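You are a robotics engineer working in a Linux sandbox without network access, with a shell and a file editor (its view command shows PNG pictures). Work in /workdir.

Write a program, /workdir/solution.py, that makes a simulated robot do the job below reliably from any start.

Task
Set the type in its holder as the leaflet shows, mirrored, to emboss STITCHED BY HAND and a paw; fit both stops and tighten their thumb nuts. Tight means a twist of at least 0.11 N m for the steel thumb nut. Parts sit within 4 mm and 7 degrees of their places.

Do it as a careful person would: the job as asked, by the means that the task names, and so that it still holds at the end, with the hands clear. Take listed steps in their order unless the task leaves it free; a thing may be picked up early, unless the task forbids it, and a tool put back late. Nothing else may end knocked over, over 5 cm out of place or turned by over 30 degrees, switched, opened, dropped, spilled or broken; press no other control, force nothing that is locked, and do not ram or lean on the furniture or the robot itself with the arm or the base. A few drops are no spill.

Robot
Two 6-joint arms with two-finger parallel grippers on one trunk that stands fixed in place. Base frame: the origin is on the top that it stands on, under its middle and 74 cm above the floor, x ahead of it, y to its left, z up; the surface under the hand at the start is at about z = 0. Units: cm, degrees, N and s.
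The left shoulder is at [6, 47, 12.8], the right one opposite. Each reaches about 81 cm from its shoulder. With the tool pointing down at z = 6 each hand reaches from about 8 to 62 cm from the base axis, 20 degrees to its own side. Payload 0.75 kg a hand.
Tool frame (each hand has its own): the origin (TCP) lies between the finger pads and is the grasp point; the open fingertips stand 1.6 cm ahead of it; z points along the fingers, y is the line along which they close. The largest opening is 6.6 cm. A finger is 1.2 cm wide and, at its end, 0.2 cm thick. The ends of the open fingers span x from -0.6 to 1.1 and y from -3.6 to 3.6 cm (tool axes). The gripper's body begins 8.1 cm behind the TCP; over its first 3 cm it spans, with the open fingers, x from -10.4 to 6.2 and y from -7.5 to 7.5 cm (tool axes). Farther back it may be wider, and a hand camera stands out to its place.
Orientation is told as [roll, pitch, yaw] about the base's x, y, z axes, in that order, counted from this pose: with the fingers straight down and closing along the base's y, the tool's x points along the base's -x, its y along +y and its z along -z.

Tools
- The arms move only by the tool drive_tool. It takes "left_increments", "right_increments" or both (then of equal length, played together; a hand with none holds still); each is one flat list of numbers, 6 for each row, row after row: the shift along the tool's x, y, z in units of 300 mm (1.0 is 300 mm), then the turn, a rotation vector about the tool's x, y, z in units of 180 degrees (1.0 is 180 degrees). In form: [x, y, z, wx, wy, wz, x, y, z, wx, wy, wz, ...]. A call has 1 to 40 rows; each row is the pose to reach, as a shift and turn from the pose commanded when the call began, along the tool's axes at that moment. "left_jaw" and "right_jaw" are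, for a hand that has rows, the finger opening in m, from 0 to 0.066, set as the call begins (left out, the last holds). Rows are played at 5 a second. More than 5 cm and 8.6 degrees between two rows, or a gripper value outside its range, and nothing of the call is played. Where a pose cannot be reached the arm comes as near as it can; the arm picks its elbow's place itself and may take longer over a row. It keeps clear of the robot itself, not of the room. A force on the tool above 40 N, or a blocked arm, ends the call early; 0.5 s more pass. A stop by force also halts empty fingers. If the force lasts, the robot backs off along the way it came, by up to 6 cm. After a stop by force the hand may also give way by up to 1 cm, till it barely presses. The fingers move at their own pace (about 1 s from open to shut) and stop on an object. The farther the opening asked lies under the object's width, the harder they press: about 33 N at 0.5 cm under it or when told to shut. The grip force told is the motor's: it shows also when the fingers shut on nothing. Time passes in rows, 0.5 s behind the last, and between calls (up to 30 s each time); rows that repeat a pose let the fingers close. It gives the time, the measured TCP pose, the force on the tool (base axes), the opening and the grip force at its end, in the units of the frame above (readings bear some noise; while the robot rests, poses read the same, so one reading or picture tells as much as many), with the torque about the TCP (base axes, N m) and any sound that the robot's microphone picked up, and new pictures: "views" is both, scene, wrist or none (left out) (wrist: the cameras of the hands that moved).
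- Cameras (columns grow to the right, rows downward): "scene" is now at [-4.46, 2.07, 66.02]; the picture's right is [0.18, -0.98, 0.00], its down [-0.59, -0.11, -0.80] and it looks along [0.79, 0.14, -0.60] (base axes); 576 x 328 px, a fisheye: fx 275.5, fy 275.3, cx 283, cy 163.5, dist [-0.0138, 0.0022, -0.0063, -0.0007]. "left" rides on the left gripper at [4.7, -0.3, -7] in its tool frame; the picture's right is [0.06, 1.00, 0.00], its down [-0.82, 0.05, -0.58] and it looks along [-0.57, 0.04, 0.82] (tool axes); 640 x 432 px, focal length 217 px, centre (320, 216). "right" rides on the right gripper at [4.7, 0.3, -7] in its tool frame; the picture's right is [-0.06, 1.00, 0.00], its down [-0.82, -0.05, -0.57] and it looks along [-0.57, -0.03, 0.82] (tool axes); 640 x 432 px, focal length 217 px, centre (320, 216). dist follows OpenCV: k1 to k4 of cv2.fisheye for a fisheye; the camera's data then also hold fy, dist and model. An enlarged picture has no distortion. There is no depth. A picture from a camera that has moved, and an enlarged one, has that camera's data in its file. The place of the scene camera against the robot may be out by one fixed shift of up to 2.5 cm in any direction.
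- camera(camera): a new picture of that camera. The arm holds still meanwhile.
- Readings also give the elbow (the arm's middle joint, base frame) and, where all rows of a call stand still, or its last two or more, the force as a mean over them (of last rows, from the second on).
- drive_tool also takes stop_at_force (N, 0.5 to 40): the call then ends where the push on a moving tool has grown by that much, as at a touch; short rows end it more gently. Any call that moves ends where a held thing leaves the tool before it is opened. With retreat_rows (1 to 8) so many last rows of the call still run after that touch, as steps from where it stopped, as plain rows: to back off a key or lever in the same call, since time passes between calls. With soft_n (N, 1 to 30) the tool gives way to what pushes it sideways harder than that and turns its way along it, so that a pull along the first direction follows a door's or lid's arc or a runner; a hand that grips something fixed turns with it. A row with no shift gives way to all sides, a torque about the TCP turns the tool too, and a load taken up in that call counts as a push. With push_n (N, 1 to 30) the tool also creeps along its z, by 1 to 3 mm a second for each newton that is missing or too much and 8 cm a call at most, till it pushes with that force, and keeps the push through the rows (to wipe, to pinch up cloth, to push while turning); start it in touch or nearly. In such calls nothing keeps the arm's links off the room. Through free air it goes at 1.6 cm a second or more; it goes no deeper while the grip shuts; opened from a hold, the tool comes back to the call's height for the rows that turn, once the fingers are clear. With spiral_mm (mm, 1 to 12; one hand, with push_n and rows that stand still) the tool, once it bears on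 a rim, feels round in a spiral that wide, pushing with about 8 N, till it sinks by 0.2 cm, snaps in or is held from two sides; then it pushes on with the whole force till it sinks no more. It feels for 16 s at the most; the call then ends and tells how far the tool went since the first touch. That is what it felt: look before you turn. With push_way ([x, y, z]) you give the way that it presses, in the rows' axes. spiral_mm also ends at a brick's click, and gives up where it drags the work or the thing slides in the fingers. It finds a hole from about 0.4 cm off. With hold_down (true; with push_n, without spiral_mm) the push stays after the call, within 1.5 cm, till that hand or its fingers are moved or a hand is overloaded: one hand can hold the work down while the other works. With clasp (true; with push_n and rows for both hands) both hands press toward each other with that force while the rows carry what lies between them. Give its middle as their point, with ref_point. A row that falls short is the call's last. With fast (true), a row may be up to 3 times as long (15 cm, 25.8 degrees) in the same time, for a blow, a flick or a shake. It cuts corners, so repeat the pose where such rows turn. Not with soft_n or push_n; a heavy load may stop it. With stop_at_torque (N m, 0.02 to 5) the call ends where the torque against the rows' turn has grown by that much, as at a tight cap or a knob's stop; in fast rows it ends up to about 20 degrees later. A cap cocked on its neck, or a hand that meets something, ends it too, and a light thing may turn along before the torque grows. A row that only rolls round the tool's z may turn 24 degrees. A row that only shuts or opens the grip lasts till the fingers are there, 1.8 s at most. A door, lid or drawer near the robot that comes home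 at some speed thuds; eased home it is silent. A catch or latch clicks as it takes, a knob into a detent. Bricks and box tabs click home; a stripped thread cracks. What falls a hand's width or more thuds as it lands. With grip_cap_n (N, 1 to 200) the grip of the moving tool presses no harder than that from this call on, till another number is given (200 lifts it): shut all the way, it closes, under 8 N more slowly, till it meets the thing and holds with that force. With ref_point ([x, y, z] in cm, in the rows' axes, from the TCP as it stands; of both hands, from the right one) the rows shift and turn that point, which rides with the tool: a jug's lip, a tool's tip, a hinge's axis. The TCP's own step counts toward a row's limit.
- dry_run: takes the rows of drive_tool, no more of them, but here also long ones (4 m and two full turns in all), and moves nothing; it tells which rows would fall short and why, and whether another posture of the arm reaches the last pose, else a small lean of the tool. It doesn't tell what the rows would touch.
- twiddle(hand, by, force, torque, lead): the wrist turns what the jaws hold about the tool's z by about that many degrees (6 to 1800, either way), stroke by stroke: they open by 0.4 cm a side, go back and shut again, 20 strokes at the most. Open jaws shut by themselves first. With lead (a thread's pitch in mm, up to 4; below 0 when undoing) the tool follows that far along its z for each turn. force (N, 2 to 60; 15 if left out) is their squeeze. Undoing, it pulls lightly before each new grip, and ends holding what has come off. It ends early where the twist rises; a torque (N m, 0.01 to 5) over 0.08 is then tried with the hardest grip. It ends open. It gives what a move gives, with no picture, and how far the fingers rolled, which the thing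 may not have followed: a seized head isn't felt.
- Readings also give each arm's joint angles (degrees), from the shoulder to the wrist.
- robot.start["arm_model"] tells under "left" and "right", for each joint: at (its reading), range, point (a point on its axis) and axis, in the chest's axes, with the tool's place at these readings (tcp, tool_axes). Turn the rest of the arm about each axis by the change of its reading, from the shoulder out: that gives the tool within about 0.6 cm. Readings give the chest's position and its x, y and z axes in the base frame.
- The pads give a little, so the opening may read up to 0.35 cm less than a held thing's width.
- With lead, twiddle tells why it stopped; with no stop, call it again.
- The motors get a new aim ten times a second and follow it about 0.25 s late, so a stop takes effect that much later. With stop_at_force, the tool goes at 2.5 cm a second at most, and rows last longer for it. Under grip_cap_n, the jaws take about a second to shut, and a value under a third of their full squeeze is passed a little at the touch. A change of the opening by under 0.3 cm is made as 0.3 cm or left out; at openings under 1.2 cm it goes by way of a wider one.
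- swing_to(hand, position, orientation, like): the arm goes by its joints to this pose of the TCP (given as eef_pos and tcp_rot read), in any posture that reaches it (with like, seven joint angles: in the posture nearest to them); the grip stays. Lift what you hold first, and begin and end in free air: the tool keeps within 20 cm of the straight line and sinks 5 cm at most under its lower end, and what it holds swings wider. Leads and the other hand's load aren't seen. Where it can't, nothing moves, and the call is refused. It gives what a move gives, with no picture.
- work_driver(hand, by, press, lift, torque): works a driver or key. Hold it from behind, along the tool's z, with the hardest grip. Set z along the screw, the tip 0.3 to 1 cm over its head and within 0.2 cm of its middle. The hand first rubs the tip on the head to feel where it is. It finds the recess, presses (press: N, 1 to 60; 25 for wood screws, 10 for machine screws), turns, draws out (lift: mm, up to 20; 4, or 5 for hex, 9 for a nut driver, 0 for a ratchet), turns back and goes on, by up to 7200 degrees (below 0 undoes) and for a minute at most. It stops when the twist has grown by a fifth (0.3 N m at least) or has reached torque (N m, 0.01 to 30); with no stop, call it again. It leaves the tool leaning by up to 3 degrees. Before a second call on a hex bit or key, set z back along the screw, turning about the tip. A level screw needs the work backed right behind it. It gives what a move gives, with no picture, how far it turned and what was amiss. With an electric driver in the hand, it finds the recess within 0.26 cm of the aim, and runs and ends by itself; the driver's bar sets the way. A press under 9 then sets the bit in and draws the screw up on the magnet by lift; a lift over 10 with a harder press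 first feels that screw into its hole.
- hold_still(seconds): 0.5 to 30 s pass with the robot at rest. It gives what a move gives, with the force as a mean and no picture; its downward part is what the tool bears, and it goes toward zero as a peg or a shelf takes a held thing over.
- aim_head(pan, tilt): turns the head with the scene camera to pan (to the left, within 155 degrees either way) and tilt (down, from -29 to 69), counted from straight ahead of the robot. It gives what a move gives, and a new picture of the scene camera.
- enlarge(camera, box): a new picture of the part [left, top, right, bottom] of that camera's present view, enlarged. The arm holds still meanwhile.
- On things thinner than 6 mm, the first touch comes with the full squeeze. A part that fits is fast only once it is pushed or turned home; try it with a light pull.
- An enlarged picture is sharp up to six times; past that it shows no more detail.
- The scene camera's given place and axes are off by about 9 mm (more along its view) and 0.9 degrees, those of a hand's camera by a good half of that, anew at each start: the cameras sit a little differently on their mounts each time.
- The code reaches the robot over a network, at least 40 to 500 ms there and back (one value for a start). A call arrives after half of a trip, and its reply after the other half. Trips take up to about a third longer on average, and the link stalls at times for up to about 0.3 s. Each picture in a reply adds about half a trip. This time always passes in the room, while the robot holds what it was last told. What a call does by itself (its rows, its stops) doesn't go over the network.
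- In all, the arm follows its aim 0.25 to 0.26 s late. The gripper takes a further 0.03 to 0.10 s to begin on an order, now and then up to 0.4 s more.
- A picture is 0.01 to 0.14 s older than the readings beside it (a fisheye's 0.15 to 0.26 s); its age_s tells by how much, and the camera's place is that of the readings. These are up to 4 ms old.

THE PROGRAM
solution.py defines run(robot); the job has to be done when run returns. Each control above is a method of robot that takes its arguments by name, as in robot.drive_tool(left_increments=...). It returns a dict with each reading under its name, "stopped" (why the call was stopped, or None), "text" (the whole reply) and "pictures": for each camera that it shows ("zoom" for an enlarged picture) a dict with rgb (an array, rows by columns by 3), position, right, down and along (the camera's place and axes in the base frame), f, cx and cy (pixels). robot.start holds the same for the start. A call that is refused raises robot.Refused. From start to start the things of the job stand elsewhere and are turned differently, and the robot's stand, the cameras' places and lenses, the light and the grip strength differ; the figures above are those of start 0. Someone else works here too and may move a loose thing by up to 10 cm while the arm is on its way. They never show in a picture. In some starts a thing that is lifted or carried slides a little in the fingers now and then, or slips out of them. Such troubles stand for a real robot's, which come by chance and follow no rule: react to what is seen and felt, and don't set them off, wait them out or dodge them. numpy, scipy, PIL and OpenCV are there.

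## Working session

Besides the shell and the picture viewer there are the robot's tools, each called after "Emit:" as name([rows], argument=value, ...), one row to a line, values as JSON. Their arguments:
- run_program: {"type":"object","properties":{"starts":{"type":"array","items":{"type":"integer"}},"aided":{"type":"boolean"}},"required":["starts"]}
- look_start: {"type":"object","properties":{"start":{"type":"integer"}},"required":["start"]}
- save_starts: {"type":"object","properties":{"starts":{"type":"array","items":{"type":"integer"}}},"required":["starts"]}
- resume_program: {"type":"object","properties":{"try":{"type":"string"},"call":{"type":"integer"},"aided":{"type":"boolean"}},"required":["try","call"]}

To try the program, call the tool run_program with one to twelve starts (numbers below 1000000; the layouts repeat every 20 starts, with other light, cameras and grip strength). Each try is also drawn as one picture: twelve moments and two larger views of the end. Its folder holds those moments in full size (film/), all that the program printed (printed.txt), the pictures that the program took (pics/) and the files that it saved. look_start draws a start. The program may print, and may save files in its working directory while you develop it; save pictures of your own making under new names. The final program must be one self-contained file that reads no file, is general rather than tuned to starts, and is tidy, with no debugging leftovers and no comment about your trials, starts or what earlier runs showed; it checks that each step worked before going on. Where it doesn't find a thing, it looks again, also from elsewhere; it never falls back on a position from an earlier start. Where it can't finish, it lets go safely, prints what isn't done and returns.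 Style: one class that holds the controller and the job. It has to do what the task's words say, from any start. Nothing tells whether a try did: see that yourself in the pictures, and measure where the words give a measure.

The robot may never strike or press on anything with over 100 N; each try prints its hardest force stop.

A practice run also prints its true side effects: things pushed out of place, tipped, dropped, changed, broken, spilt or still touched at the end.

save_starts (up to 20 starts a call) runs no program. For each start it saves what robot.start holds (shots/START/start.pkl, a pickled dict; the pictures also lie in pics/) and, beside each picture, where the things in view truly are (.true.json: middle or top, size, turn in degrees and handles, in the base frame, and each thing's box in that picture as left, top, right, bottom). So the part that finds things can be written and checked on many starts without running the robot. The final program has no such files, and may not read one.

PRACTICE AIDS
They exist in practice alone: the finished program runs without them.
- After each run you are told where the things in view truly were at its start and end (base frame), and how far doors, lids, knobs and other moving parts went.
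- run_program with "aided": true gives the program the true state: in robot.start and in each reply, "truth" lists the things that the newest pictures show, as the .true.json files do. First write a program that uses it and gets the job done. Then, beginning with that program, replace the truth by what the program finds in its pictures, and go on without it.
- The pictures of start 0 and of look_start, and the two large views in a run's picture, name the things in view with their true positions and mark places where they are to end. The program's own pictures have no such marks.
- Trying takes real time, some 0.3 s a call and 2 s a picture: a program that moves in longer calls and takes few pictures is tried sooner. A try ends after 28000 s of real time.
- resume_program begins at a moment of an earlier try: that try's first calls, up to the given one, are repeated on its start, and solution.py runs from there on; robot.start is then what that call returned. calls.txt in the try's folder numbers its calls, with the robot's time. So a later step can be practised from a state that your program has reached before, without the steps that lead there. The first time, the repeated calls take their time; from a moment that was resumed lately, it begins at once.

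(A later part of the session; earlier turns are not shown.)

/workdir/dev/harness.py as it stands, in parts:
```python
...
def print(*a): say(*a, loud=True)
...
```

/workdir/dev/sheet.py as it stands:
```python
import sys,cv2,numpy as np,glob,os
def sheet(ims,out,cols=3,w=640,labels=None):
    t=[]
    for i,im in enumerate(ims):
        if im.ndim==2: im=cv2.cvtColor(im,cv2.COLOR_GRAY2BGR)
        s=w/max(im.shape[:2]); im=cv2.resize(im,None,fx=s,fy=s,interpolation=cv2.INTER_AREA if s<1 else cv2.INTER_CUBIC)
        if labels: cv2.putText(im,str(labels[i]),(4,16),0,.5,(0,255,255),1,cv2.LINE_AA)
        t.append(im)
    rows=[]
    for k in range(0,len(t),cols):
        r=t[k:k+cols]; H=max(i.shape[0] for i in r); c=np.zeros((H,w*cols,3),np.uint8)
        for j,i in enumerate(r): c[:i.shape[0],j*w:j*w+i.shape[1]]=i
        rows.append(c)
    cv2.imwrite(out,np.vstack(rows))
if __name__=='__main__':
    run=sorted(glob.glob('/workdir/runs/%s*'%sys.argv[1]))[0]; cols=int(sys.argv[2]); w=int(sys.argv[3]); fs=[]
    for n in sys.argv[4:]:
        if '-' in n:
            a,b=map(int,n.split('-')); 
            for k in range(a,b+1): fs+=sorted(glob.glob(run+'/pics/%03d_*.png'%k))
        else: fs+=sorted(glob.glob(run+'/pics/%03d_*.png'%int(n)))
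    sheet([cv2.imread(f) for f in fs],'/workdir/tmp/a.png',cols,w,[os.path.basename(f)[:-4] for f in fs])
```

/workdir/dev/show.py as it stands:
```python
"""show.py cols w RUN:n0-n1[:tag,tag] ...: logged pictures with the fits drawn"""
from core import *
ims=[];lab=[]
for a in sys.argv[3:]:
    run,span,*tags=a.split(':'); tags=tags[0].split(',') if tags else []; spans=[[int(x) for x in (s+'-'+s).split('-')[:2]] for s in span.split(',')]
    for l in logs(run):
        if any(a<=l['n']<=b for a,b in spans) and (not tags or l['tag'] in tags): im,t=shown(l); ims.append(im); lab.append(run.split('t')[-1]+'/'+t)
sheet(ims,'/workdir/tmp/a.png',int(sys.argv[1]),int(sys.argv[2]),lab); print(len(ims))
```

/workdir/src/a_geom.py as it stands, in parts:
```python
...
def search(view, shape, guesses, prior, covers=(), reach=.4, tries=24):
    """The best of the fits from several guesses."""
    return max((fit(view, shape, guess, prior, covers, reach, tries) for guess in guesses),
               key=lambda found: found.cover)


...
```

```bash
cd /workdir; sed -n '/== advance nut/,$p' runs/024_start101/trace.txt | grep -v examine | cut -c1-230 | head -150
```

```text
1016  1215 == advance nut
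1019  1224  inspect nut -> nut 1.09 lean 0 [31.54 22.19  1.37]
1019  1224  plan left tilt 1 room 0.35 open 3.2 goal None cpu 0.4
1031  1254   gauge nut [0.13 0.04 3.58]
1034  1255   gauge nut [ 0.09 -0.06  2.67]
1037  1257   gauge nut [-0.   -0.04  1.33]
1040  1259   gauge nut [ 0.01 -0.01  0.66]
1043  1266 == advance nut
1055  1277  fitted nut [-0.04  0.11  0.73  0.2   0.23 -0.13] c0.85
1074  1296   stroke 0.032 fr 0.022 grip 24 gap 1.88 [42.3   6.49  4.23] over 0.91 [-0.11  0.12 -0.07] 3 2 4 7 5 2 0 3 5 2 4 6 5 0 3 4
1080  1303  fitted nut [-0.04  0.17  0.61 -0.46 -0.1  -0.07] c0.81
1082  1306   settle 1 [ 0.15  0.11 -0.04] [ 0.04  0.04 -0.14]
1100  1322   stroke 0.050 fr 0.022 grip 24 gap 1.85 [42.19  6.77  4.19] over 0.87 [-0.14  0.13 -0.11] 7 3 1 3 4 3 3 4 2 3 1 2 5 9 4 9
1106  1329  fitted nut [-0.04  0.14  0.52 -0.41  0.05  0.07] c0.79
1110  1333   settle 3 [ 0.08  0.14 -0.1 ] [-0.01  0.04  0.04]
1128  1349   stroke 0.041 fr 0.022 grip 24 gap 1.88 [42.16  6.97  4.22] over 0.88 [-0.19  0.17 -0.1 ] -1 5 2 6 3 1 1 -2 5 3 -1 6 5 8 5 -1
1134  1356  fitted nut [-0.03  0.13  0.41 -0.46  0.32 -0.02] c0.79
1137  1360   settle 2 [ 0.    0.11 -0.05] [-0.07 -0.    0.07]
1155  1376   stroke 0.023 fr 0.022 grip 25 gap 1.90 [42.07  7.26  4.13] over 0.79 [-0.16  0.13 -0.1 ] 4 5 4 3 3 1 2 3 2 4 3 4 3 5 3 5
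1160  1383   holder [0.06 0.1  0.11 0.15 0.45 1.46] c0.60 z 0.03 lean 0.3
1161  1383  fitted nut [-0.   -0.01  0.17 -0.28 -0.13  0.08] c0.82
1182  1403   stroke 0.052 fr 0.022 grip 24 gap 1.88 [42.05  7.37  3.75] over 0.23 [-0.05  0.05 -0.1 ] 1 5 2 1 1 3 6 -1 -1 0 7 3 8 10 .4 .7 .8 3
1188  1410  fitted nut [ 0.01  0.02  0.08 -0.46  0.21  0.02] c0.81
1191  1414   settle 2 [ 0.04  0.11 -0.15] [ 0.01 -0.01  0.05]
1208  1429   stroke 0.191 fr 0.022 grip 24 gap 1.88 [42.05  7.43  4.08] over 0.58 [ 0.06 -0.09 -0.09] -1 0 3 3 3 8 4 11 .17 .15 .15 .20 .21 .20 .23
1211  1432 == advance nut
1215  1438  inspect nut -> nut 0.98 lean 89 [ 48.41 -30.52   1.01]
1215  1438  plan right tilt 43 room 0.30 open 3.2 goal [ 40.  -30.    0.8] lean 0 cpu 0.3
1229  1471 == advance nut
1232  1475  inspect nut -> nut 1.09 lean 0 [ 39.83 -30.02   1.37]
1232  1475  plan right tilt 0 room 0.31 open 3.2 goal [20. -6.  0.] lean 0 cpu 0.5
1245  1496 == advance nut
1248  1498  inspect nut -> nut 1.02 lean 1 [20.03 -6.    0.58]
1248  1498  plan left tilt 1 room 0.34 open 3.2 goal None cpu 0.4
1260  1525   gauge nut [-0.13 -0.07  3.77]
1263  1526   gauge nut [-0.01 -0.01  2.73]
1266  1528   gauge nut [-0.03  0.08  1.53]
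1269  1530   gauge nut [ 0.03 -0.03  1.37]
1272  1532   gauge nut [ 0.02 -0.    0.45]
1275  1538 == advance nut
1287  1550  fitted nut [-0.03 -0.02  0.22 -0.17 -0.09  0.07] c0.82
1306  1569   stroke 0.028 fr 0.029 grip 24 gap 1.88 [41.42 11.85  3.81] over 0.44 [ 0.03 -0.05 -0.03] 4 4 3 2 5 4 -1 -1 1 -2 0 5 2 3 3 11
1312  1575  fitted nut [-0.   -0.03  0.02  0.21 -0.21 -0.04] c0.80
1331  1594   stroke 0.005 fr 0.029 grip 24 gap 1.88 [41.41 11.83  3.98] over 0.41 [ 0.06 -0.01 -0.06] 4 0 4 -2 4 -1 1 2 4 2 2 -3 0 0 -3 6
1337  1601  fitted nut [-0.06 -0.02  0.02  0.03  0.25 -0.04] c0.79
1356  1619   stroke 0.038 fr 0.029 grip 24 gap 1.88 [41.38 11.86  3.7 ] over 0.16 [-0.02 -0.01 -0.05] 1 1 -3 -1 1 7 -3 2 0 -1 2 -2 8 6 4 10
1362  1626  fitted nut [-0.01  0.03 -0.01  0.05  0.13 -0.12] c0.81
1381  1644   stroke 0.019 fr 0.029 grip 24 gap 1.90 [41.47 11.98  3.85] over 0.30 [-0.07 -0.11 -0.07] 4 0 4 -1 2 6 2 -1 6 0 6 -1 -1 -1 9 6
1387  1651  fitted nut [-0.03  0.02 -0.01  0.09  0.05  0.09] c0.80
1406  1669   stroke 0.024 fr 0.029 grip 24 gap 1.88 [41.35 11.97  3.7 ] over 0.16 [-0.03  0.02 -0.06] 6 7 3 0 4 1 -2 6 8 0 0 7 0 5 4 5
1412  1676  fitted nut [-0.04  0.02 -0.01  0.15 -0.02  0.08] c0.81
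1431  1694   stroke 0.029 fr 0.029 grip 24 gap 1.85 [41.28 12.07  3.69] over 0.12 [-0.07  0.03 -0.04] 0 8 5 1 6 -6 2 -2 6 5 2 3 5 4 6 8
1437  1701  fitted nut [-0.01  0.02 -0.01  0.13 -0.14 -0.08] c0.81
1440  1704 take_off True
1447  1719 Setback: the nut does not catch on its stud
1453  1725   spot [34.6   8.74] -172 [-0.1   0.31 -0.09  0.39  0.1   0.48]
1485  1729  look_round [40.1  25.98  5.93] leads 19
1488  1741  fitted S [ 0.02 -0.02  0.02 -0.14 -0.09  0.  ] c0.80
1490  1741  fitted T [ 0.01 -0.04  0.02  0.01  0.04  0.02] c0.63
1492  1741  fitted I [ 0.02 -0.04  0.02  0.03 -0.   -0.02] c0.57
1494  1741  fitted T [-0.01 -0.03  0.03 -0.48  0.58  0.08] c0.59
1497  1744  fitted C [ 0.01  0.01  0.05 -0.01  0.02  0.37] c0.76
1499  1744  fitted H [ 0.    0.01  0.01 -0.26 -0.4  -0.07] c0.84
1501  1744  fitted E [-0.    0.01  0.02 -0.24 -0.11 -0.12] c0.73
1503  1744  fitted D [ 0.   -0.    0.03 -0.13 -0.13  0.01] c0.80
1505  1744  fitted B None c0.00
1508  1749  fitted B [0.01 0.   0.06 0.63 0.07 0.06] c0.83
1510  1749  fitted Y [ 0.02  0.01  0.05 -0.26 -0.1  -0.08] c0.81
1512  1749  fitted space [ 0.01  0.05 -0.03 -0.09  0.03 -0.06] c0.74
1514  1749  fitted H [ 0.03  0.01  0.02  0.67 -0.3  -0.23] c0.84
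1517  1752  fitted A [ 0.02 -0.03  0.01  0.07 -0.24 -0.09] c0.74
1519  1752  fitted N [ 0.01  0.03  0.01  0.09 -0.16 -0.93] c0.80
1521  1752  fitted D [-0.04 -0.    0.02  0.    0.83 -0.14] c0.76
1523  1752  fitted paw [ 0.    0.04  0.02  0.02  0.1  -0.06] c0.75
1526  1757  fitted stop [ 0.08 -0.09  0.17  0.78 -1.02  0.1 ] c0.83
1528  1757  fitted stop [-0.01  0.07  0.18  0.28 -0.63 -2.38] c0.92
1530  1757  fitted nut [-0.02 -0.04  0.16  0.64  0.   -0.12] c0.82
1530  1757 review wrong []
1530  1757 == advance nut
1533  1760  inspect nut -> nut 0.94 lean 179 [40.07 26.    1.37]
1533  1760  plan left tilt 43 room 0.36 open 3.2 goal [39.44 26.    1.81] lean 90 cpu 0.4
1546  1784 == advance nut
1550  1787  inspect nut -> nut 0.65 lean 89 [40.01 26.24  1.81]
1550  1787  plan left tilt 0 room 0.36 open 3.2 goal [39.72 26.48  1.81] lean 90 cpu 2.2
1563  1808 == advance nut
1568  1811  inspect nut -> None
1571  1814  look_round [39.99 26.05  1.81] leads 20
1571  1814 == advance nut
1575  1817  inspect nut -> nut 0.64 lean 90 [39.84 26.07  1.81]
1575  1817  plan left tilt 43 room 0.36 open 3.2 goal [40.  26.   0.8] lean 0 cpu 0.3
1588  1843 == advance nut
1592  1846  inspect nut -> nut 1.00 lean 0 [39.86 26.15  1.37]
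1592  1846  plan left tilt 1 room 0.34 open 3.2 goal None cpu 0.3
1603  1873   gauge nut [-0.12 -0.07  3.52]
1606  1874   gauge nut [ 0.05 -0.03  2.59]
1609  1876   gauge nut [-0.08 -0.18  1.22]
1612  1878   gauge nut [0.01 0.09 1.79]
1615  1879   gauge nut [-0.04 -0.07  1.41]
1619  1882   gauge nut [ 0.05 -0.    0.44]
1622  1888 == advance nut
1634  1900  fitted nut [-0.01  0.08  0.18 -0.3   0.32  0.08] c0.83
1653  1919   stroke 0.048 fr 0.015 grip 24 gap 1.88 [41.25 12.19  3.79] over 0.42 [-0.02 -0.06 -0.07] 3 2 0 6 4 5 1 4 -1 -3 7 2 5 6 8 5
1659  1926  fitted nut [-0.03  0.03  0.01  0.01 -0.05  0.06] c0.82
1680  1946   stroke 0.053 fr 0.015 grip 25 gap 1.88 [41.15 12.25  3.68] over 0.11 [-0.05 -0.   -0.04] 5 6 3 1 3 1 6 0 0 2 1 7 5 8 .7 .5 .7 5
1686  1952  fitted nut [ 0.    0.02 -0.01  0.13 -0.02 -0.01] c0.83
1706  1971   stroke 0.074 fr 0.015 grip 24 gap 1.88 [41.15 12.3   3.75] over 0.17 [-0.03 -0.01 -0.05] 2 2 4 3 4 4 4 0 -2 1 0 -6 -5 6 8 .9 .9
1712  1978  fitted nut [-0.02  0.01  0.   -0.06  0.14 -0.17] c0.80
1732  1997   stroke 0.069 fr 0.015 grip 24 gap 1.88 [41.05 12.44  3.65] over 0.09 [-0.06  0.04 -0.05] 5 1 1 -3 7 -2 4 5 0 -1 3 1 7 4 8 .7 .10
1738  2004  fitted nut [ 0.04 -0.01 -0.01  0.12 -0.08  0.1 ] c0.80
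1764  2028   stroke 0.082 fr 0.015 grip 24 gap 1.88 [41.01 12.66  3.84] over 0.26 [-0.14 -0.05 -0.03] 2 5 -1 4 9 .7 .4 .8 2 0 -2 -2 5 7 4 5 9 .6 .8 .5 .11 .8 .9
1770  2035  fitted nut [ 0.06 -0.02 -0.01 -0.01 -0.12  0.07] c0.80
1772  2038   settle 1 [0.1  0.06 0.  ] [-0.03  0.03 -0.11]
1803  2066   stroke 0.072 fr 0.015 grip 25 gap 1.88 [40.83 12.76  3.84] over 0.27 [-0.07 -0.03 -0.09] 3 9 .5 .7 .2 6 10 .3 .9 .6 .4 .9 .8 .9 .6 .8 .10 .6 .8 .6 3 -1 4 -2 7 5 7 9 .10
1809  2072  fitted nut [-0.04  0.01 -0.03  0.11 -0.06 -0.  ] c0.81
1835  2096   stroke 0.092 fr 0.015 grip 24 gap 1.88 [40.76 13.    3.68] over 0.11 [-0.26 -0.06 -0.05] 8 6 3 8 5 1 4 2 0 4 -4 8 10 .14 .4 .12 .2 .10 .3 .10 .12 .10 .11
1844  2112   holder [-0.1   0.18 -0.04  0.3   0.35  1.36] c0.85 z 0.05 lean 0.3
1845  2112  fitted S [ 0.02  0.02  0.05  0.4  -0.26  0.1 ] c0.79
1847  2112  fitted T [-0.    0.02  0.04  1.01  0.31  0.15] c0.64
1849  2112  fitted I [ 0.01 -0.02  0.06  0.33  0.09 -0.03] c0.59
1851  2112  fitted T [-0.01  0.01  0.05  0.22  0.64  0.14] c0.62
1854  2116  fitted C [ 0.02  0.02  0.07  0.22 -0.3   0.11] c0.76
1856  2116  fitted H [-0.02  0.02  0.03 -0.    0.3   0.1 ] c0.82
1858  2116  fitted E [-0.21  0.01  0.06 -0.1   0.62  0.04] c0.66
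1860  2116  fitted D [ 0.    0.01  0.05 -0.07  0.01  0.11] c0.82
1862  2116  fitted B [ 0.   -0.03  0.03  0.17  0.03 -0.48] c0.68
1864  2116  fitted Y [ 0.04 -0.03  0.04 -0.69 -0.81 -0.06] c0.80
1866  2116  fitted space [ 0.01  0.03 -0.01  0.01  0.04  0.06] c0.96
1868  2116  fitted H [ 0.   -0.05  0.03 -0.27  0.19 -0.  ] c0.86
1870  2116  fitted A [ 0.03 -0.02  0.04  0.27 -0.43 -0.09] c0.73
1872  2116  fitted N [-0.01  0.    0.01 -0.36  0.2  -0.72] c0.81
1874  2116  fitted D [-0.03 -0.    0.04 -0.56  0.54  0.14] c0.75
1876  2116  fitted paw [ 0.01  0.03  0.07 -0.2  -0.01  0.08] c0.68
1879  2126  fitted stop [ 0.07 -0.12  0.18  0.51 -1.05  0.1 ] c0.83
1881  2126  fitted stop [-0.08  0.07  0.16  0.18 -0.98 -2.53] c0.90
1883  2126  fitted nut [-0.03 -0.05  0.14  0.58 -0.12 -0.17] c0.78
1885  2126  fitted nut [-0.03  0.03  0.12 -0.14 -0.02  0.05] c0.81
1885  2126 review wrong []
1886  2131 Not done: nut
1886  2131 real 2837 cpu 115 done 20 twist 0.19 0.09
```

```bash
cd /workdir; sed -n '/== advance nut/,$p' runs/024_start108/trace.txt | grep -v "examine\|fitted [A-Zps]" | cut -c1-200 | head -120
```

```text
1089  1248 == advance nut
1093  1252  inspect nut -> nut 0.79 lean 41 [ 46.9  -26.65   1.04]
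1093  1252  plan right tilt 26 room 0.36 open 3.2 goal [18. -6.  0.] lean 0 cpu 0.6
1101  1270   load [-0.05  0.1   0.24 -0.92 -1.25  0.56] c0.85 gap 1.88
1107  1281 == advance nut
1110  1283  inspect nut -> nut 1.14 lean 1 [17.94 -6.    0.58]
1110  1283  plan left tilt 1 room 0.36 open 3.2 goal None cpu 0.3
1116  1294   settle 1 [-0.06  0.06 -0.32] [-0.08  0.09 -0.08]
1119  1297   load [ 0.14 -0.   -0.24  0.03  0.16 -0.  ] c0.62 gap 1.84
1122  1305   gauge nut [0.12 0.16 3.61]
1125  1306   gauge nut [ 0.04 -0.04  2.83]
1128  1308   gauge nut [ 0.05 -0.15  1.58]
1131  1309   gauge nut [0.1  0.02 1.26]
1134  1310   gauge nut [0.1  0.01 1.39]
1138  1312   gauge nut [-0.05 -0.09  0.81]
1141  1314   gauge nut [ 0.04 -0.3   3.78]
1144  1315   gauge nut [-0.08 -0.17  2.79]
1147  1317   gauge nut [0.08 0.04 1.6 ]
1150  1318   gauge nut [0.11 0.02 1.47]
1153  1319   gauge nut [0.04 0.04 1.4 ]
1156  1321   gauge nut [-0.03 -0.01  0.63]
1159  1327 == advance nut
1171  1338  fitted nut [-0.04 -0.02  0.58 -0.14 -0.01  0.06] c0.83
1176  1343   settle 4 [0.11 0.21 0.06] [-0.12  0.01 -0.06]
1196  1359   stroke 0.027 fr 0.020 grip 30 gap 1.84 [27.71  8.71  4.25] over 0.78 [-0.14  0.19 -0.11] 9 .2 .3 .5 1 2 -2 3 2 -1 1 8 1 -1 4 6 4 3
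1202  1366  fitted nut [-0.05 -0.    0.48 -0.39  0.01  0.06] c0.77
1221  1382   stroke 0.052 fr 0.020 grip 30 gap 1.88 [27.66  8.91  4.14] over 0.66 [-0.07  0.07 -0.12] 5 7 7 8 2 5 6 5 4 7 1 -2 2 6 7 9
1227  1388  fitted nut [-0.02 -0.03  0.39 -0.38 -0.02  0.06] c0.79
1232  1393   settle 4 [ 0.02  0.13 -0.24] [-0.02 -0.01 -0.09]
1252  1409   stroke 0.060 fr 0.020 grip 30 gap 1.88 [27.67  9.    4.08] over 0.60 [-0.03  0.02 -0.05] 6 3 9 .9 .6 .4 8 1 -1 -1 -1 0 2 -1 -4 6 7 4
1258  1415  fitted nut [-0.04 -0.03  0.28 -0.46  0.12 -0.07] c0.78
1260  1418   settle 1 [0.11 0.02 0.12] [0.08 0.04 0.04]
1280  1434   stroke 0.047 fr 0.020 grip 30 gap 1.84 [27.67  9.07  4.15] over 0.67 [-0.06  0.05 -0.1 ] 1 4 7 9 .3 .6 .1 1 1 7 3 -5 1 -4 -1 -1 5 5
1286  1440  fitted nut [-0.05 -0.04  0.21 -0.41  0.01 -0.02] c0.80
1288  1443   settle 1 [ 0.09  0.03 -0.03] [ 0.05  0.04 -0.  ]
1313  1462   stroke 0.048 fr 0.020 grip 30 gap 1.88 [27.68  9.15  4.03] over 0.55 [-0.07  0.01 -0.09] 5 9 .5 .-1 .7 4 10 .-1 .0 .9 .4 .5 .2 3 7 -3 3 2 -1 2 5 5 3
1319  1469  fitted nut [-0.05 -0.04  0.11 -0.31  0.21  0.18] c0.80
1336  1483   stroke 0.221 fr 0.020 grip 30 gap 1.86 [27.64  9.26  3.72] over 0.26 [ 0.04 -0.15 -0.09] 5 4 5 3 2 2 5 10 .18 .22 .17 .19 .24 .29
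1339  1486 == advance nut
1342  1491  inspect nut -> nut 0.92 lean 90 [47.48 32.63  1.01]
1342  1491  plan left tilt 0 room 0.36 open 3.2 goal [40.56 32.    1.81] lean 90 cpu 0.9
1355  1505 == advance nut
1359  1507  inspect nut -> nut 0.71 lean 90 [39.83 32.02  1.81]
1359  1507  plan left tilt 43 room 0.36 open 3.2 goal [40.  32.   0.8] lean 0 cpu 0.4
1373  1537 == advance nut
1376  1540  inspect nut -> nut 0.89 lean 0 [39.98 31.92  1.37]
1376  1540  plan left tilt 1 room 0.35 open 3.2 goal None cpu 0.4
1381  1547   settle 1 [ 0.04 -0.16  0.01] [ 0.01 -0.09 -0.03]
1387  1552   gauge nut [ 0.   -0.32  3.39]
1390  1554   gauge nut [-0.15  0.02  2.71]
1393  1555   gauge nut [-0.1  -0.08  1.5 ]
1396  1556   gauge nut [-0.08  0.16  1.19]
1399  1557   gauge nut [ 0.03 -0.04  1.72]
1402  1559   gauge nut [-0.05  0.06  0.39]
1405  1565 == advance nut
1417  1576  fitted nut [-0.06  0.06  0.02  0.38 -0.1   0.01] c0.82
1419  1580   settle 1 [-0.19  0.17 -0.12] [-0.08  0.06 -0.12]
1435  1593 STOP drive_tool stopped in row 1 (left hand): the force on the tool passed its limit at 40 N (the readings
1435  1593   stroke -1.000 fr 0.022 grip 30 gap 1.86 [27.07  5.17  3.83] over 0.25 [-0.04 -0.03 -0.05] 6 1 7 3 -1 4 4 1 2 3 4 8 3
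1435  1593 Setback: stopped in row 1 (left hand): the force on the tool passed its limit at 40 N (the readings are from after the stop); the commanded pose is now the measured one
1437  1595   touch: miss [ 0.02 -0.29  1.3 ] F [0.0, 0.2, -5.3]
1442  1606   spot [34.54  6.49] -7 [ 0.03  0.13 -0.07  0.15 -0.28 -0.25]
1444  1609  look_round [27.01  5.14  2.19] leads 1
1491  1623  fitted nut [-0.01 -0.01  0.12 -0.09 -0.19  0.41] c0.86
1494  1625  fitted nut [-0.01  0.05  0.14 -0.45 -0.31 -0.27] c0.85
1494  1625 review wrong []
1494  1625 == advance nut
1507  1636  fitted nut [-0.    0.    0.01  0.43  0.2  -0.16] c0.82
1526  1652   stroke 0.052 fr 0.021 grip 30 gap 1.88 [27.03  5.28  3.7 ] over 0.15 [-0.08  0.03 -0.04] 2 5 7 4 1 5 2 4 6 0 6 3 6 8 8 5
1532  1659  fitted nut [ 0.01 -0.05  0.03  0.28  0.27  0.13] c0.81
1534  1661   settle 1 [-0.08  0.12 -0.  ] [ 0.06 -0.02  0.02]
1552  1675   stroke 0.034 fr 0.021 grip 30 gap 1.88 [27.12  5.24  3.87] over 0.39 [-0.05 -0.08 -0.02] 6 0 -1 8 3 6 0 1 -2 3 4 4 2 5 5 7
1558  1682  fitted nut [ 0.01 -0.05  0.01  0.22  0.2   0.04] c0.79
1579  1699   stroke 0.044 fr 0.021 grip 30 gap 1.86 [26.98  5.38  3.75] over 0.22 [-0.06 -0.01 -0.05] 4 2 4 5 4 1 2 5 12 .0 .3 .5 4 3 8 7 3 7
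1585  1706  fitted nut [ 0.   -0.04  0.03  0.26  0.2   0.01] c0.81
1605  1723   stroke 0.049 fr 0.021 grip 30 gap 1.88 [27.02  5.42  3.67] over 0.16 [-0.09 -0.01 -0.07] 2 4 1 0 2 0 2 5 6 7 0 2 6 5 10 .0 .9
1611  1729  fitted nut [-0.01 -0.06  0.02  0.27  0.19  0.07] c0.81
1630  1746   stroke 0.052 fr 0.021 grip 30 gap 1.88 [26.96  5.48  3.56] over 0.04 [-0.06  0.03 -0.05] 1 8 6 4 0 2 -1 1 -3 2 8 5 6 6 8 8
1636  1752  fitted nut [ 0.   -0.06  0.03  0.29  0.26  0.02] c0.79
1639  1755 take_off True
1646  1769 Setback: the nut does not catch on its stud
1652  1773   spot [34.37  6.62] -8 [-0.06 -0.02 -0.04  0.22  0.   -0.03]
1654  1777  look_round [14.    6.08  6.03] leads 1
1696  1792  fitted nut None c0.00
1699  1795  fitted nut [ 0.   -0.03  0.13 -0.43 -0.37  0.41] c0.84
1699  1795 review wrong []
1699  1795 == advance nut
1702  1797  inspect nut -> nut 1.06 lean 178 [13.93  6.03  0.58]
1702  1797  plan right tilt 43 room 0.36 open 3.2 goal [14.28  5.52  1.01] lean 90 cpu 0.5
1708  1809   settle 1 [0.04 0.   0.24] [ 0.02 -0.03 -0.03]
1718  1827 == advance nut
1725  1836  inspect nut -> None
1728  1840  look_round [14.04  6.03  1.07] leads 1
1728  1840 == advance nut
1733  1842  inspect nut -> None
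1737  1846  look_round [13.83  5.59  1.05] leads 2
1737  1846 == advance nut
1741  1849  inspect nut -> nut 0.83 lean 90 [13.94  5.53  1.01]
1741  1849  plan left tilt 43 room 0.36 open 3.2 goal [14.  6.  0.] lean 0 cpu 0.4
1751  1872   load [ 0.    0.08 -0.05  3.35 -0.03  0.  ] c0.79 gap 1.84
1755  1878 == advance nut
1759  1883  inspect nut -> nut 1.00 lean 1 [14.07  6.2   0.58]
1759  1883  plan left tilt 1 room 0.34 open 3.2 goal None cpu 0.5
1767  1894   settle 4 [-0.11  0.29 -0.23] [ 0.08 -0.17  0.13]
1770  1896 Setback: the nut is not to be seen in the fingers
1779  1907   spot [34.36  6.67] -8 [-0.21  0.   -0.04 -0.52 -0.01 -0.02]
1782  1910  look_round [13.92  6.06  0.34] leads 3
1829  1927  fitted nut [ 0.03  0.01  0.11 -0.28 -0.11  0.46] c0.86
1829  1927 review wrong []
1860  1970 search_holder []
1860  1970 == advance nut
1864  1993  inspect [13.63  6.35  1.4 ] -> nut 1.02 lean 0 [13.75  6.43  0.57]
1864  1993 == advance nut
1867  1996  inspect nut -> nut 1.05 lean 1 [13.74  6.37  0.58]
1867  1996  plan left tilt 1 room 0.33 open 3.2 goal None cpu 0.4
1874  2004   load [ 0.04  0.01  0.21  0.26 -0.05  0.08] c0.68 gap 1.88
1877  2009   gauge nut [0.01 0.24 3.56]
1880  2011   gauge nut [-0.12 -0.2   2.83]
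1883  2012   gauge nut [-0.06  0.04  1.32]
1886  2013   gauge nut [-0.05  0.03  1.4 ]
```

```bash
cd /workdir; python dev/show.py 4 420 024_start103:993-1007:examine,refit 024_start101:1549-1575:examine,refit; cat dev/core.py
```

```text
13
import numpy as np, cv2, pickle, sys, glob, time
sys.path.insert(0,'/workdir/dev')
from sheet import sheet
np.set_printoptions(precision=2,suppress=True,linewidth=200)
exec(''.join(open('/workdir/src/%s.py'%p).read() for p in '_head a_geom b_models b2_see b3_know b4_hold c_arm d_calibrate e_survey f_plan g_handle h_job'.split()))
NAMED = {**PARTS, 'holder': HOLDER, 'leaflet': LEAFLET, 'board': BOARD}
def p6(m):
    v = untwist(m); return np.r_[v[:3], np.degrees(v[3:])]
def draw(view,shape,where,covers=(),im=None,col=(0,0,255),z=1):
    if im is None: im=cv2.resize(view.rgb[...,::-1],None,fx=z,fy=z,interpolation=cv2.INTER_CUBIC)
    for u in visible_edges(view,shape,where,covers,5/z)[1]: cv2.circle(im,tuple(((u*z-.5)*16).astype(int).tolist()),8,col,-1,cv2.LINE_AA,4)
    return im
def dirs(g): return sorted(glob.glob('/workdir/runs/'+g))
def logs(d):
    d=d if d[0]=='/' else dirs(d)[0]
    return [l for f in sorted(glob.glob(d+'/log_*.pkl')) for l in pickle.load(open(f,'rb'))]
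def V(l): return Record(rgb=cv2.imdecode(l['jpg'],1),f=l['f'],centre=l['centre'],camera=l['camera'],blurred={},cast=l.get('cast',0))
def C(l): return [(NAMED[k] if k!='fingers' else finger_model(l['gap']),w) for k,w in l.get('covers',[])]
def state(run,n):
    o=Typesetter.__new__(Typesetter); o.__dict__.update(pickle.load(open(dirs(run)[0]+'/state_%d.pkl'%n,'rb'))); o.furniture=[(NAMED[k],w) for k,w in o.furniture]; return o
def shown(l):
    v=V(l); im=v.rgb[...,::-1].copy(); t=''
    if l.get('best'): r=l['best']; draw(v,PARTS[r['kind']],r['pose'],im=im); t='%s %.2f'%(r['kind'],r['score'])
    elif l['fits']:
        name,g,p,c=l['fits'][-1] if l['tag'] in('see_load',) else max(l['fits'],key=lambda f:f[3]); draw(v,NAMED[name],p,im=im); t='%s %.2f'%(name,c)
    return im,'%d %s %s'%(l['n'],l['tag'],t)
```

View /workdir/tmp/a.png

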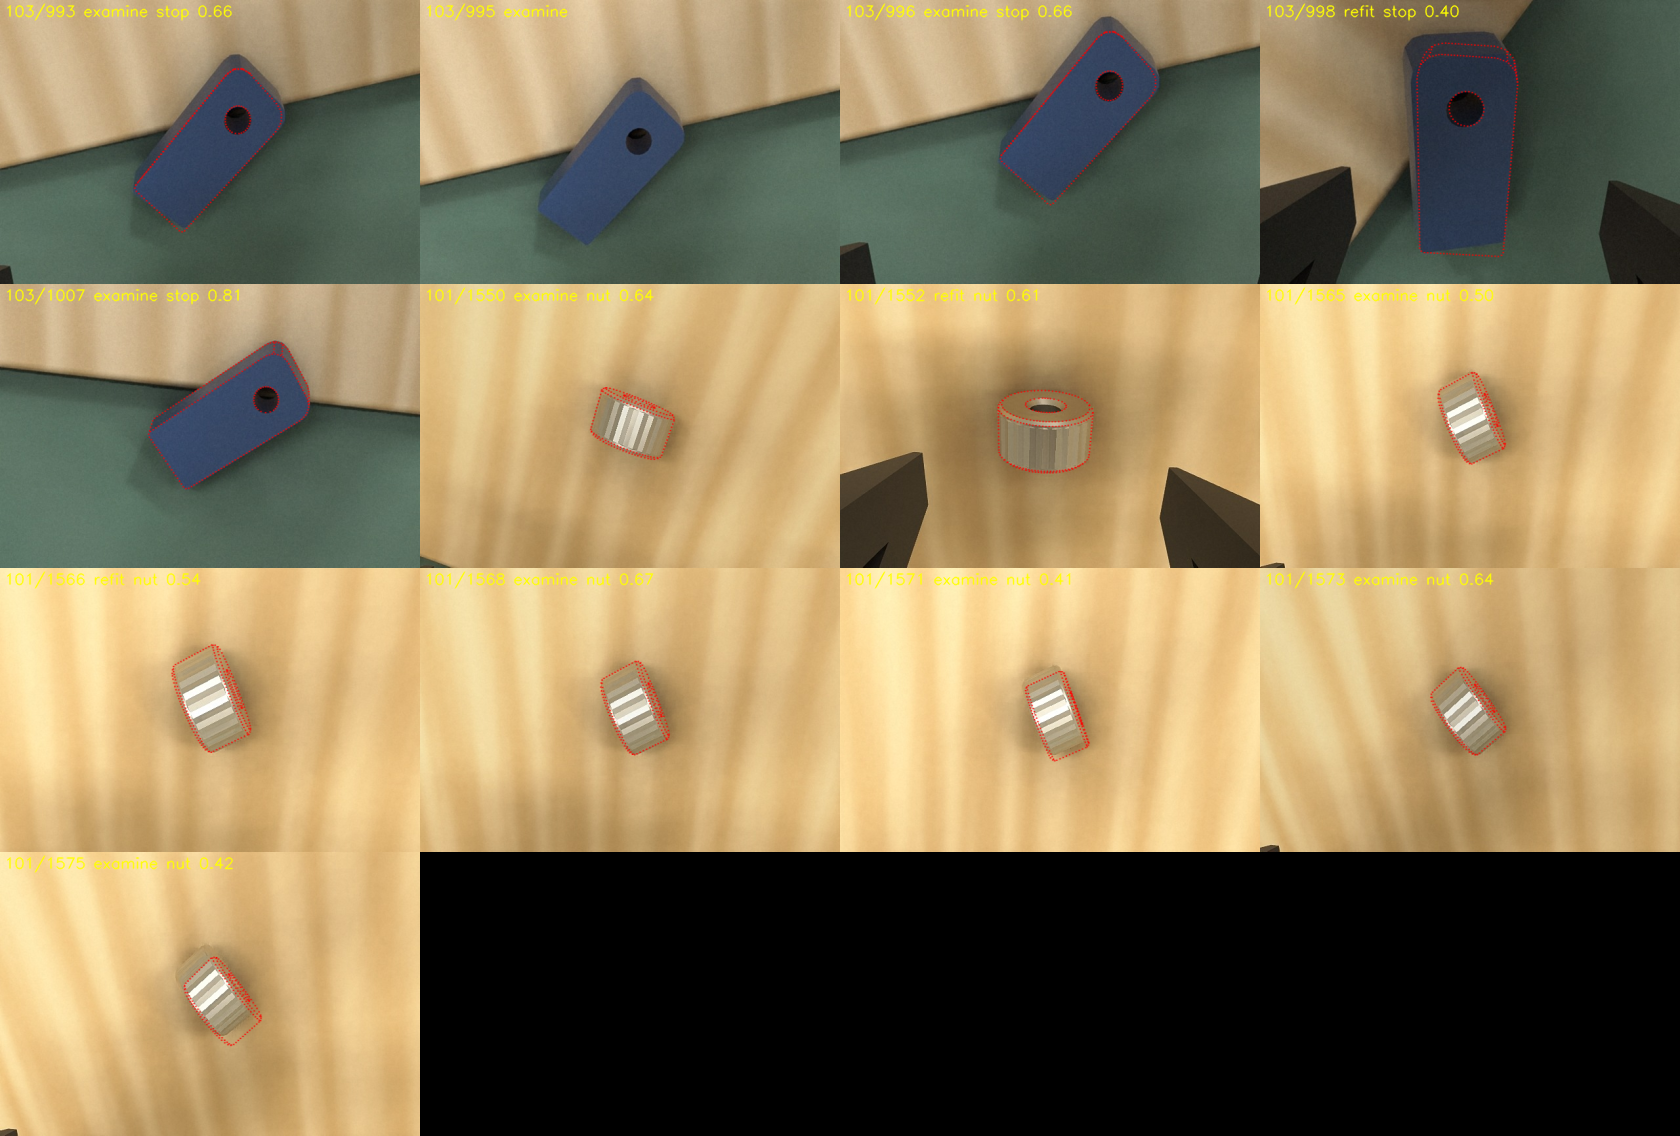

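```bash
cd /workdir; python dev/show.py 5 340 024_start108:1719-1741,1768-1771:examine,refit,see_load,scan,inspect; grep -n -B12 "out of reach" runs/024_start115/trace.txt | cut -c1-170;  grep -n -B8 "holder is not where" runs/024_start118/trace.txt | cut -c1-170
```

```text
16
285- 863   996   gauge D [-0.42  0.09  1.14]
286- 866   998   gauge D [-0.49  0.01  1.28]
287- 869  1000   gauge D [-0.52 -0.05  0.03]
288- 872  1001   gauge D [-0.16 -0.05  0.04]
289- 875  1003   gauge D [-0.02 -0.04  0.04]
290- 879  1005  fitted D [-0.01 -0.03 -0.   -0.3  -0.23 -0.35] c0.83
291- 879  1005 == advance paw
292- 882  1010   examine [27.37 36.36  2.03] paw 1.06 lean 0 rests 1 [27.32 36.37  2.07]
293- 883  1010  inspect paw -> paw 1.06 lean 0 [27.32 36.37  1.88]
294- 883  1010  plan left tilt 0 room 0.36 open 3.2 goal None cpu 0.3
295- 893  1036   load [-0.09  0.   -0.19  0.04  3.36 -0.05] c0.65 gap 1.90
296- 894  1036   gauge paw [-0.99  0.13  4.23]
297: 894  1036 Setback: a pose is out of reach
44- 156   182   gauge S [-0.63 -0.15  0.79]
45- 159   184   holder [-0.04 -0.    0.03 -0.01  0.21  0.04] c0.42 z 0.09 lean 0.1
46- 159   184   gauge S [-0.72 -0.06  3.66]
47- 162   185   holder [ 0.04 -0.04  0.06 -0.05 -0.02  0.16] c0.41 z 0.15 lean 0.2
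48- 162   185   gauge S [-0.5  -0.03  2.56]
49- 165   186   holder [ 0.   -0.02 -0.05 -0.04 -0.47  0.06] c0.41 z 0.10 lean 0.6
50- 165   186   gauge S [-0.39  0.02  1.34]
51- 166   188   touch: miss [-0.08  0.    0.69] F [-3.3, -3.1, 15.6]
52: 168   188 Setback: the holder is not where it was
```

View /workdir/tmp/a.png

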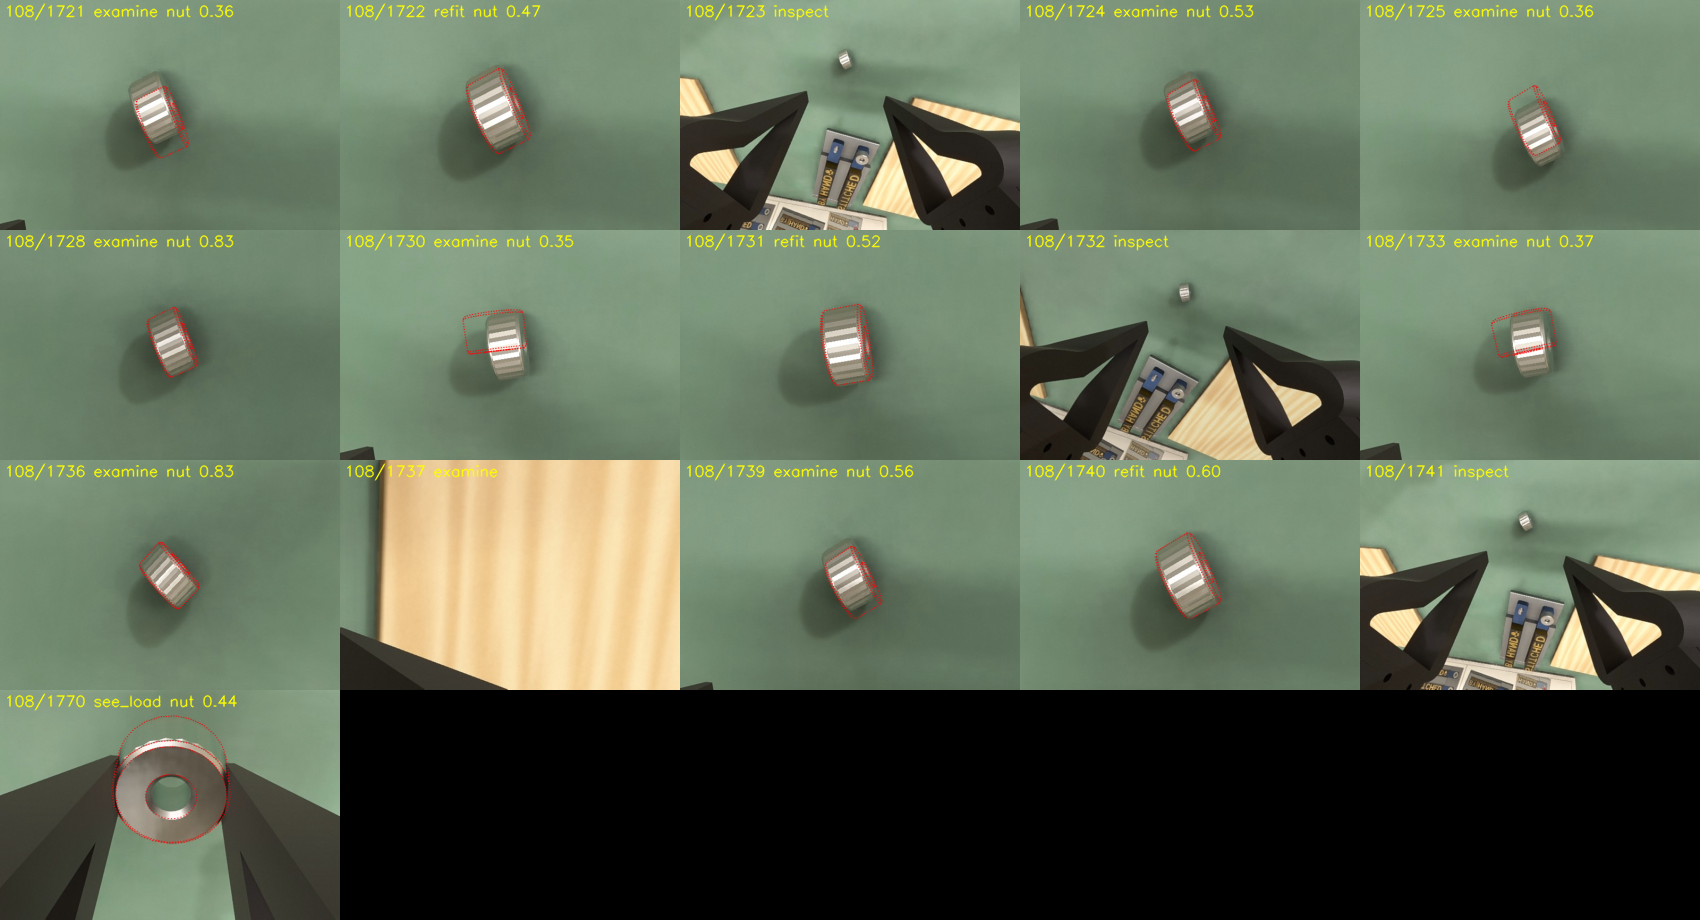

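```bash
cd /workdir; cat > /tmp/nutstat.py <<'E'
import glob,re
for f in sorted(glob.glob('/workdir/runs/02[1-4]_*/trace.txt')):
    L=open(f).read().split('\n'); cur=None; out=[]; lastg=None
    for i,l in enumerate(L):
        m=re.search(r'gauge nut \[(.*)\]',l)
        if m:
            lastg=float(m.group(1).split()[2])
            if cur and cur['s']: out.append(cur)
            cur=dict(g=lastg,h=[],s=[],end='')
        if cur is None: continue
        m=re.search(r'  stroke (\S+) fr (\S+) grip (\d+)',l)
        if m:
            cur['s'].append(float(m.group(1))); cur['grip']=m.group(3); cur['fr']=m.group(2)
            k=next(x for x in L[i::-1] if 'fitted nut' in x); cur['h'].append(float(re.search(r'\[(.*)\]',k).group(1).split()[2]))
        if 'take_off' in l: cur['end']=l.split()[-1]
    if cur and cur['s']: out.append(cur)
    for c in out: print(f.split('/')[3][:12].ljust(12),'g%.2f'%c['g'],c['grip'],c['fr'][1:],' '.join('%d/%d'%(round(100*h),round(100*s)) for h,s in zip(c['h'],c['s'])),c['end'])
E
python /tmp/nutstat.py
```

```text
021_start61  g0.59 33 .003 76/7 62/8 62/5 54/4 43/5 33/4 22/4 14/22 
021_start61  g0.58 33 .013 60/5 52/2 43/3 32/3 24/5 14/21 
021_start63  g0.77 27 .018 58/9 55/6 46/4 37/3 28/4 19/2 9/24 
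021_start63  g0.59 27 0.001 58/8 58/6 48/9 48/10 48/8 48/6 38/9 29/11 22/11 15/10 6/19 
021_start68  g0.58 28 .018 54/2 42/6 33/3 25/3 15/3 6/20 
021_start68  g0.56 29 .027 55/3 40/2 32/2 22/1 13/3 5/20 
021_start69  g0.61 23 .026 52/4 39/2 32/2 19/2 13/3 4/12 -1/16 
021_start69  g0.66 23 .028 57/6 44/2 37/4 31/5 17/2 8/12 4/14 5/14 
021_start70  g0.73 33 .016 71/3 
021_start71  g0.79 22 .019 67/4 47/5 39/4 29/2 19/4 9/15 
021_start71  g0.65 22 .011 57/5 50/6 38/5 30/4 20/6 10/15 
021_start73  g0.56 28 .028 57/1 40/4 31/4 23/3 12/3 -7/16 
021_start73  g0.63 28 .018 56/3 47/4 36/4 28/3 17/7 8/19 
021_start75  g0.72 25 .030 69/4 60/3 51/5 41/2 31/7 13/12 16/16 
021_start75  g0.67 25 .025 62/3 50/3 41/3 35/3 23/5 13/15 12/13 9/15 
021_start77  g0.62 33 .026 57/4 43/5 35/4 27/2 18/2 7/18 
021_start77  g0.57 33 .023 56/2 44/2 35/2 26/3 14/3 6/21 
021_start78  g0.75 33 .008 65/4 57/7 55/4 39/6 34/4 19/6 5/22 
021_start78  g0.62 33 .023 60/2 48/3 41/4 30/3 20/3 11/19 
021_start81  g0.54 31 .020 78/6 56/10 52/5 47/6 37/3 32/4 13/19 
021_start81  g0.74 31 .021 5/2 2/5 0/6 0/1 1/5 True
021_start81  g0.58 31 .009 55/5 42/4 34/5 25/5 16/5 6/8 1/20 
021_start88  g0.62 22 .014 58/1 46/4 36/8 28/6 18/10 15/2 5/17 
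021_start88  g0.54 22 .016 -3/5 -1/3 0/6 0/3 0/5 True
021_start88  g0.57 22 .035 49/1 42/1 33/0 23/1 14/2 4/10 -1/13 0/15 
022_start70  g0.53 32 .022 80/3 69/2 58/3 51/5 37/5 31/19 
022_start70  g0.64 33 .016 59/5 45/2 37/4 29/3 18/2 8/19 
022_start82  g0.57 33 .011 51/4 39/4 29/10 20/8 13/6 4/25 
022_start82  g0.62 34 0.013 48/8 44/9 46/10 44/8 44/3 37/4 27/8 21/9 10/9 2/20 
022_start84  g0.60 33 .014 56/4 41/4 33/5 23/3 14/4 4/21 
022_start84  g0.65 33 .016 60/4 50/6 42/4 31/6 21/2 13/19 
022_start85  g0.60 23 .030 53/2 41/2 32/3 22/2 13/3 4/17 
022_start85  g0.61 23 .011 56/6 44/4 34/6 26/4 18/7 6/15 
022_start86  g0.59 31 .016 54/6 42/4 33/5 23/3 14/5 5/18 
022_start87  g0.58 33 .022 63/3 43/1 37/3 25/3 15/3 7/18 
022_start87  g0.61 33 .033 58/2 48/2 39/1 28/1 19/2 11/24 
022_start89  g0.60 33 .015 49/2 43/4 34/3 24/4 17/5 -8/19 
022_start89  g0.64 33 .033 51/1 42/1 33/2 23/1 14/0 5/21 
022_start92  g0.63 33 .002 56/4 45/6 38/8 28/5 19/8 12/20 
022_start92  g0.64 33 .034 61/2 52/2 41/4 32/3 24/1 13/20 
022_start94  g0.62 23 .025 55/6 45/3 35/2 25/5 17/4 3/0 2/13 1/19 
022_start94  g0.69 22 .020 62/4 50/7 50/3 40/1 31/4 23/6 12/12 6/17 
022_start95  g0.72 33 .041 66/1 57/3 47/2 38/3 30/2 20/18 
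022_start95  g0.65 33 .022 65/5 52/3 43/3 33/4 22/3 14/20 
022_start98  g0.72 21 .012 64/5 50/4 43/5 34/3 23/3 22/6 15/6 12/16 
022_start98  g0.58 21 .025 56/1 44/4 36/2 50/2 18/4 8/2 5/17 
022_start99  g0.62 24 .018 58/5 45/4 34/3 24/7 16/4 7/12 3/16 
022_start99  g0.65 23 .019 60/5 46/8 46/6 37/5 28/6 20/5 12/15 
023_start86  g0.67 31 .038 54/4 48/4 33/2 26/1 15/2 7/19 
024_start100 g0.65 34 .021 56/4 42/2 34/4 26/3 15/4 9/23 
024_start100 g0.56 33 .016 44/4 37/4 28/4 19/4 9/5 1/19 
024_start101 g0.66 24 .022 73/3 61/5 52/4 41/2 17/5 8/19 
024_start101 g0.45 24 .029 22/3 2/0 2/4 -1/2 -1/2 -1/3 True
024_start101 g0.44 24 .015 18/5 1/5 -1/7 0/7 -1/8 -1/7 -3/9 
024_start106 g0.65 23 .032 63/4 51/4 42/3 33/4 24/5 15/17 
024_start106 g0.65 24 .015 50/5 45/5 35/6 28/9 16/4 7/19 
024_start108 g0.63 30 .020 58/3 48/5 39/6 28/5 21/5 11/22 
024_start108 g0.39 30 .021 2/-100 1/5 3/3 1/4 3/5 2/5 True
024_start108 g0.59 30 0.000 49/4 43/8 46/9 46/9 45/9 45/10 44/5 36/6 26/6 17/4 8/20 
024_start109 g0.62 26 .029 51/4 44/2 30/2 27/3 18/2 7/14 4/14 2/15 
024_start109 g0.62 26 .014 57/4 46/4 37/4 28/3 18/3 11/13 5/15 4/19 
024_start110 g0.56 33 .011 80/3 51/3 44/4 33/3 26/5 19/23 
024_start110 g0.61 33 .019 54/4 41/3 35/2 26/4 14/3 7/0 8/19 
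024_start111 g0.63 33 .018 58/5 46/6 39/5 27/4 18/2 7/21 
024_start111 g0.65 33 .037 59/3 46/2 37/3 30/4 19/2 12/15 
024_start113 g0.52 34 .022 60/6 42/4 31/3 22/5 11/2 2/4 0/19 
024_start113 g0.64 34 .040 55/1 45/2 37/2 28/0 18/1 13/21 
024_start115 g0.69 24 .026 66/2 55/3 46/4 37/3 22/3 19/17 
024_start115 g0.63 24 .018 59/3 47/4 39/2 26/3 17/3 9/15 
024_start117 g0.67 30 .042 55/2 44/1 35/2 25/0 16/2 9/19 
024_start117 g0.60 31 .010 58/6 48/5 37/7 28/9 19/7 9/18 
024_start118 g0.73 25 .017 70/4 58/3 49/3 40/3 31/5 22/17 
024_start118 g0.60 25 .031 59/4 46/4 36/2 30/4 19/1 11/17 
```

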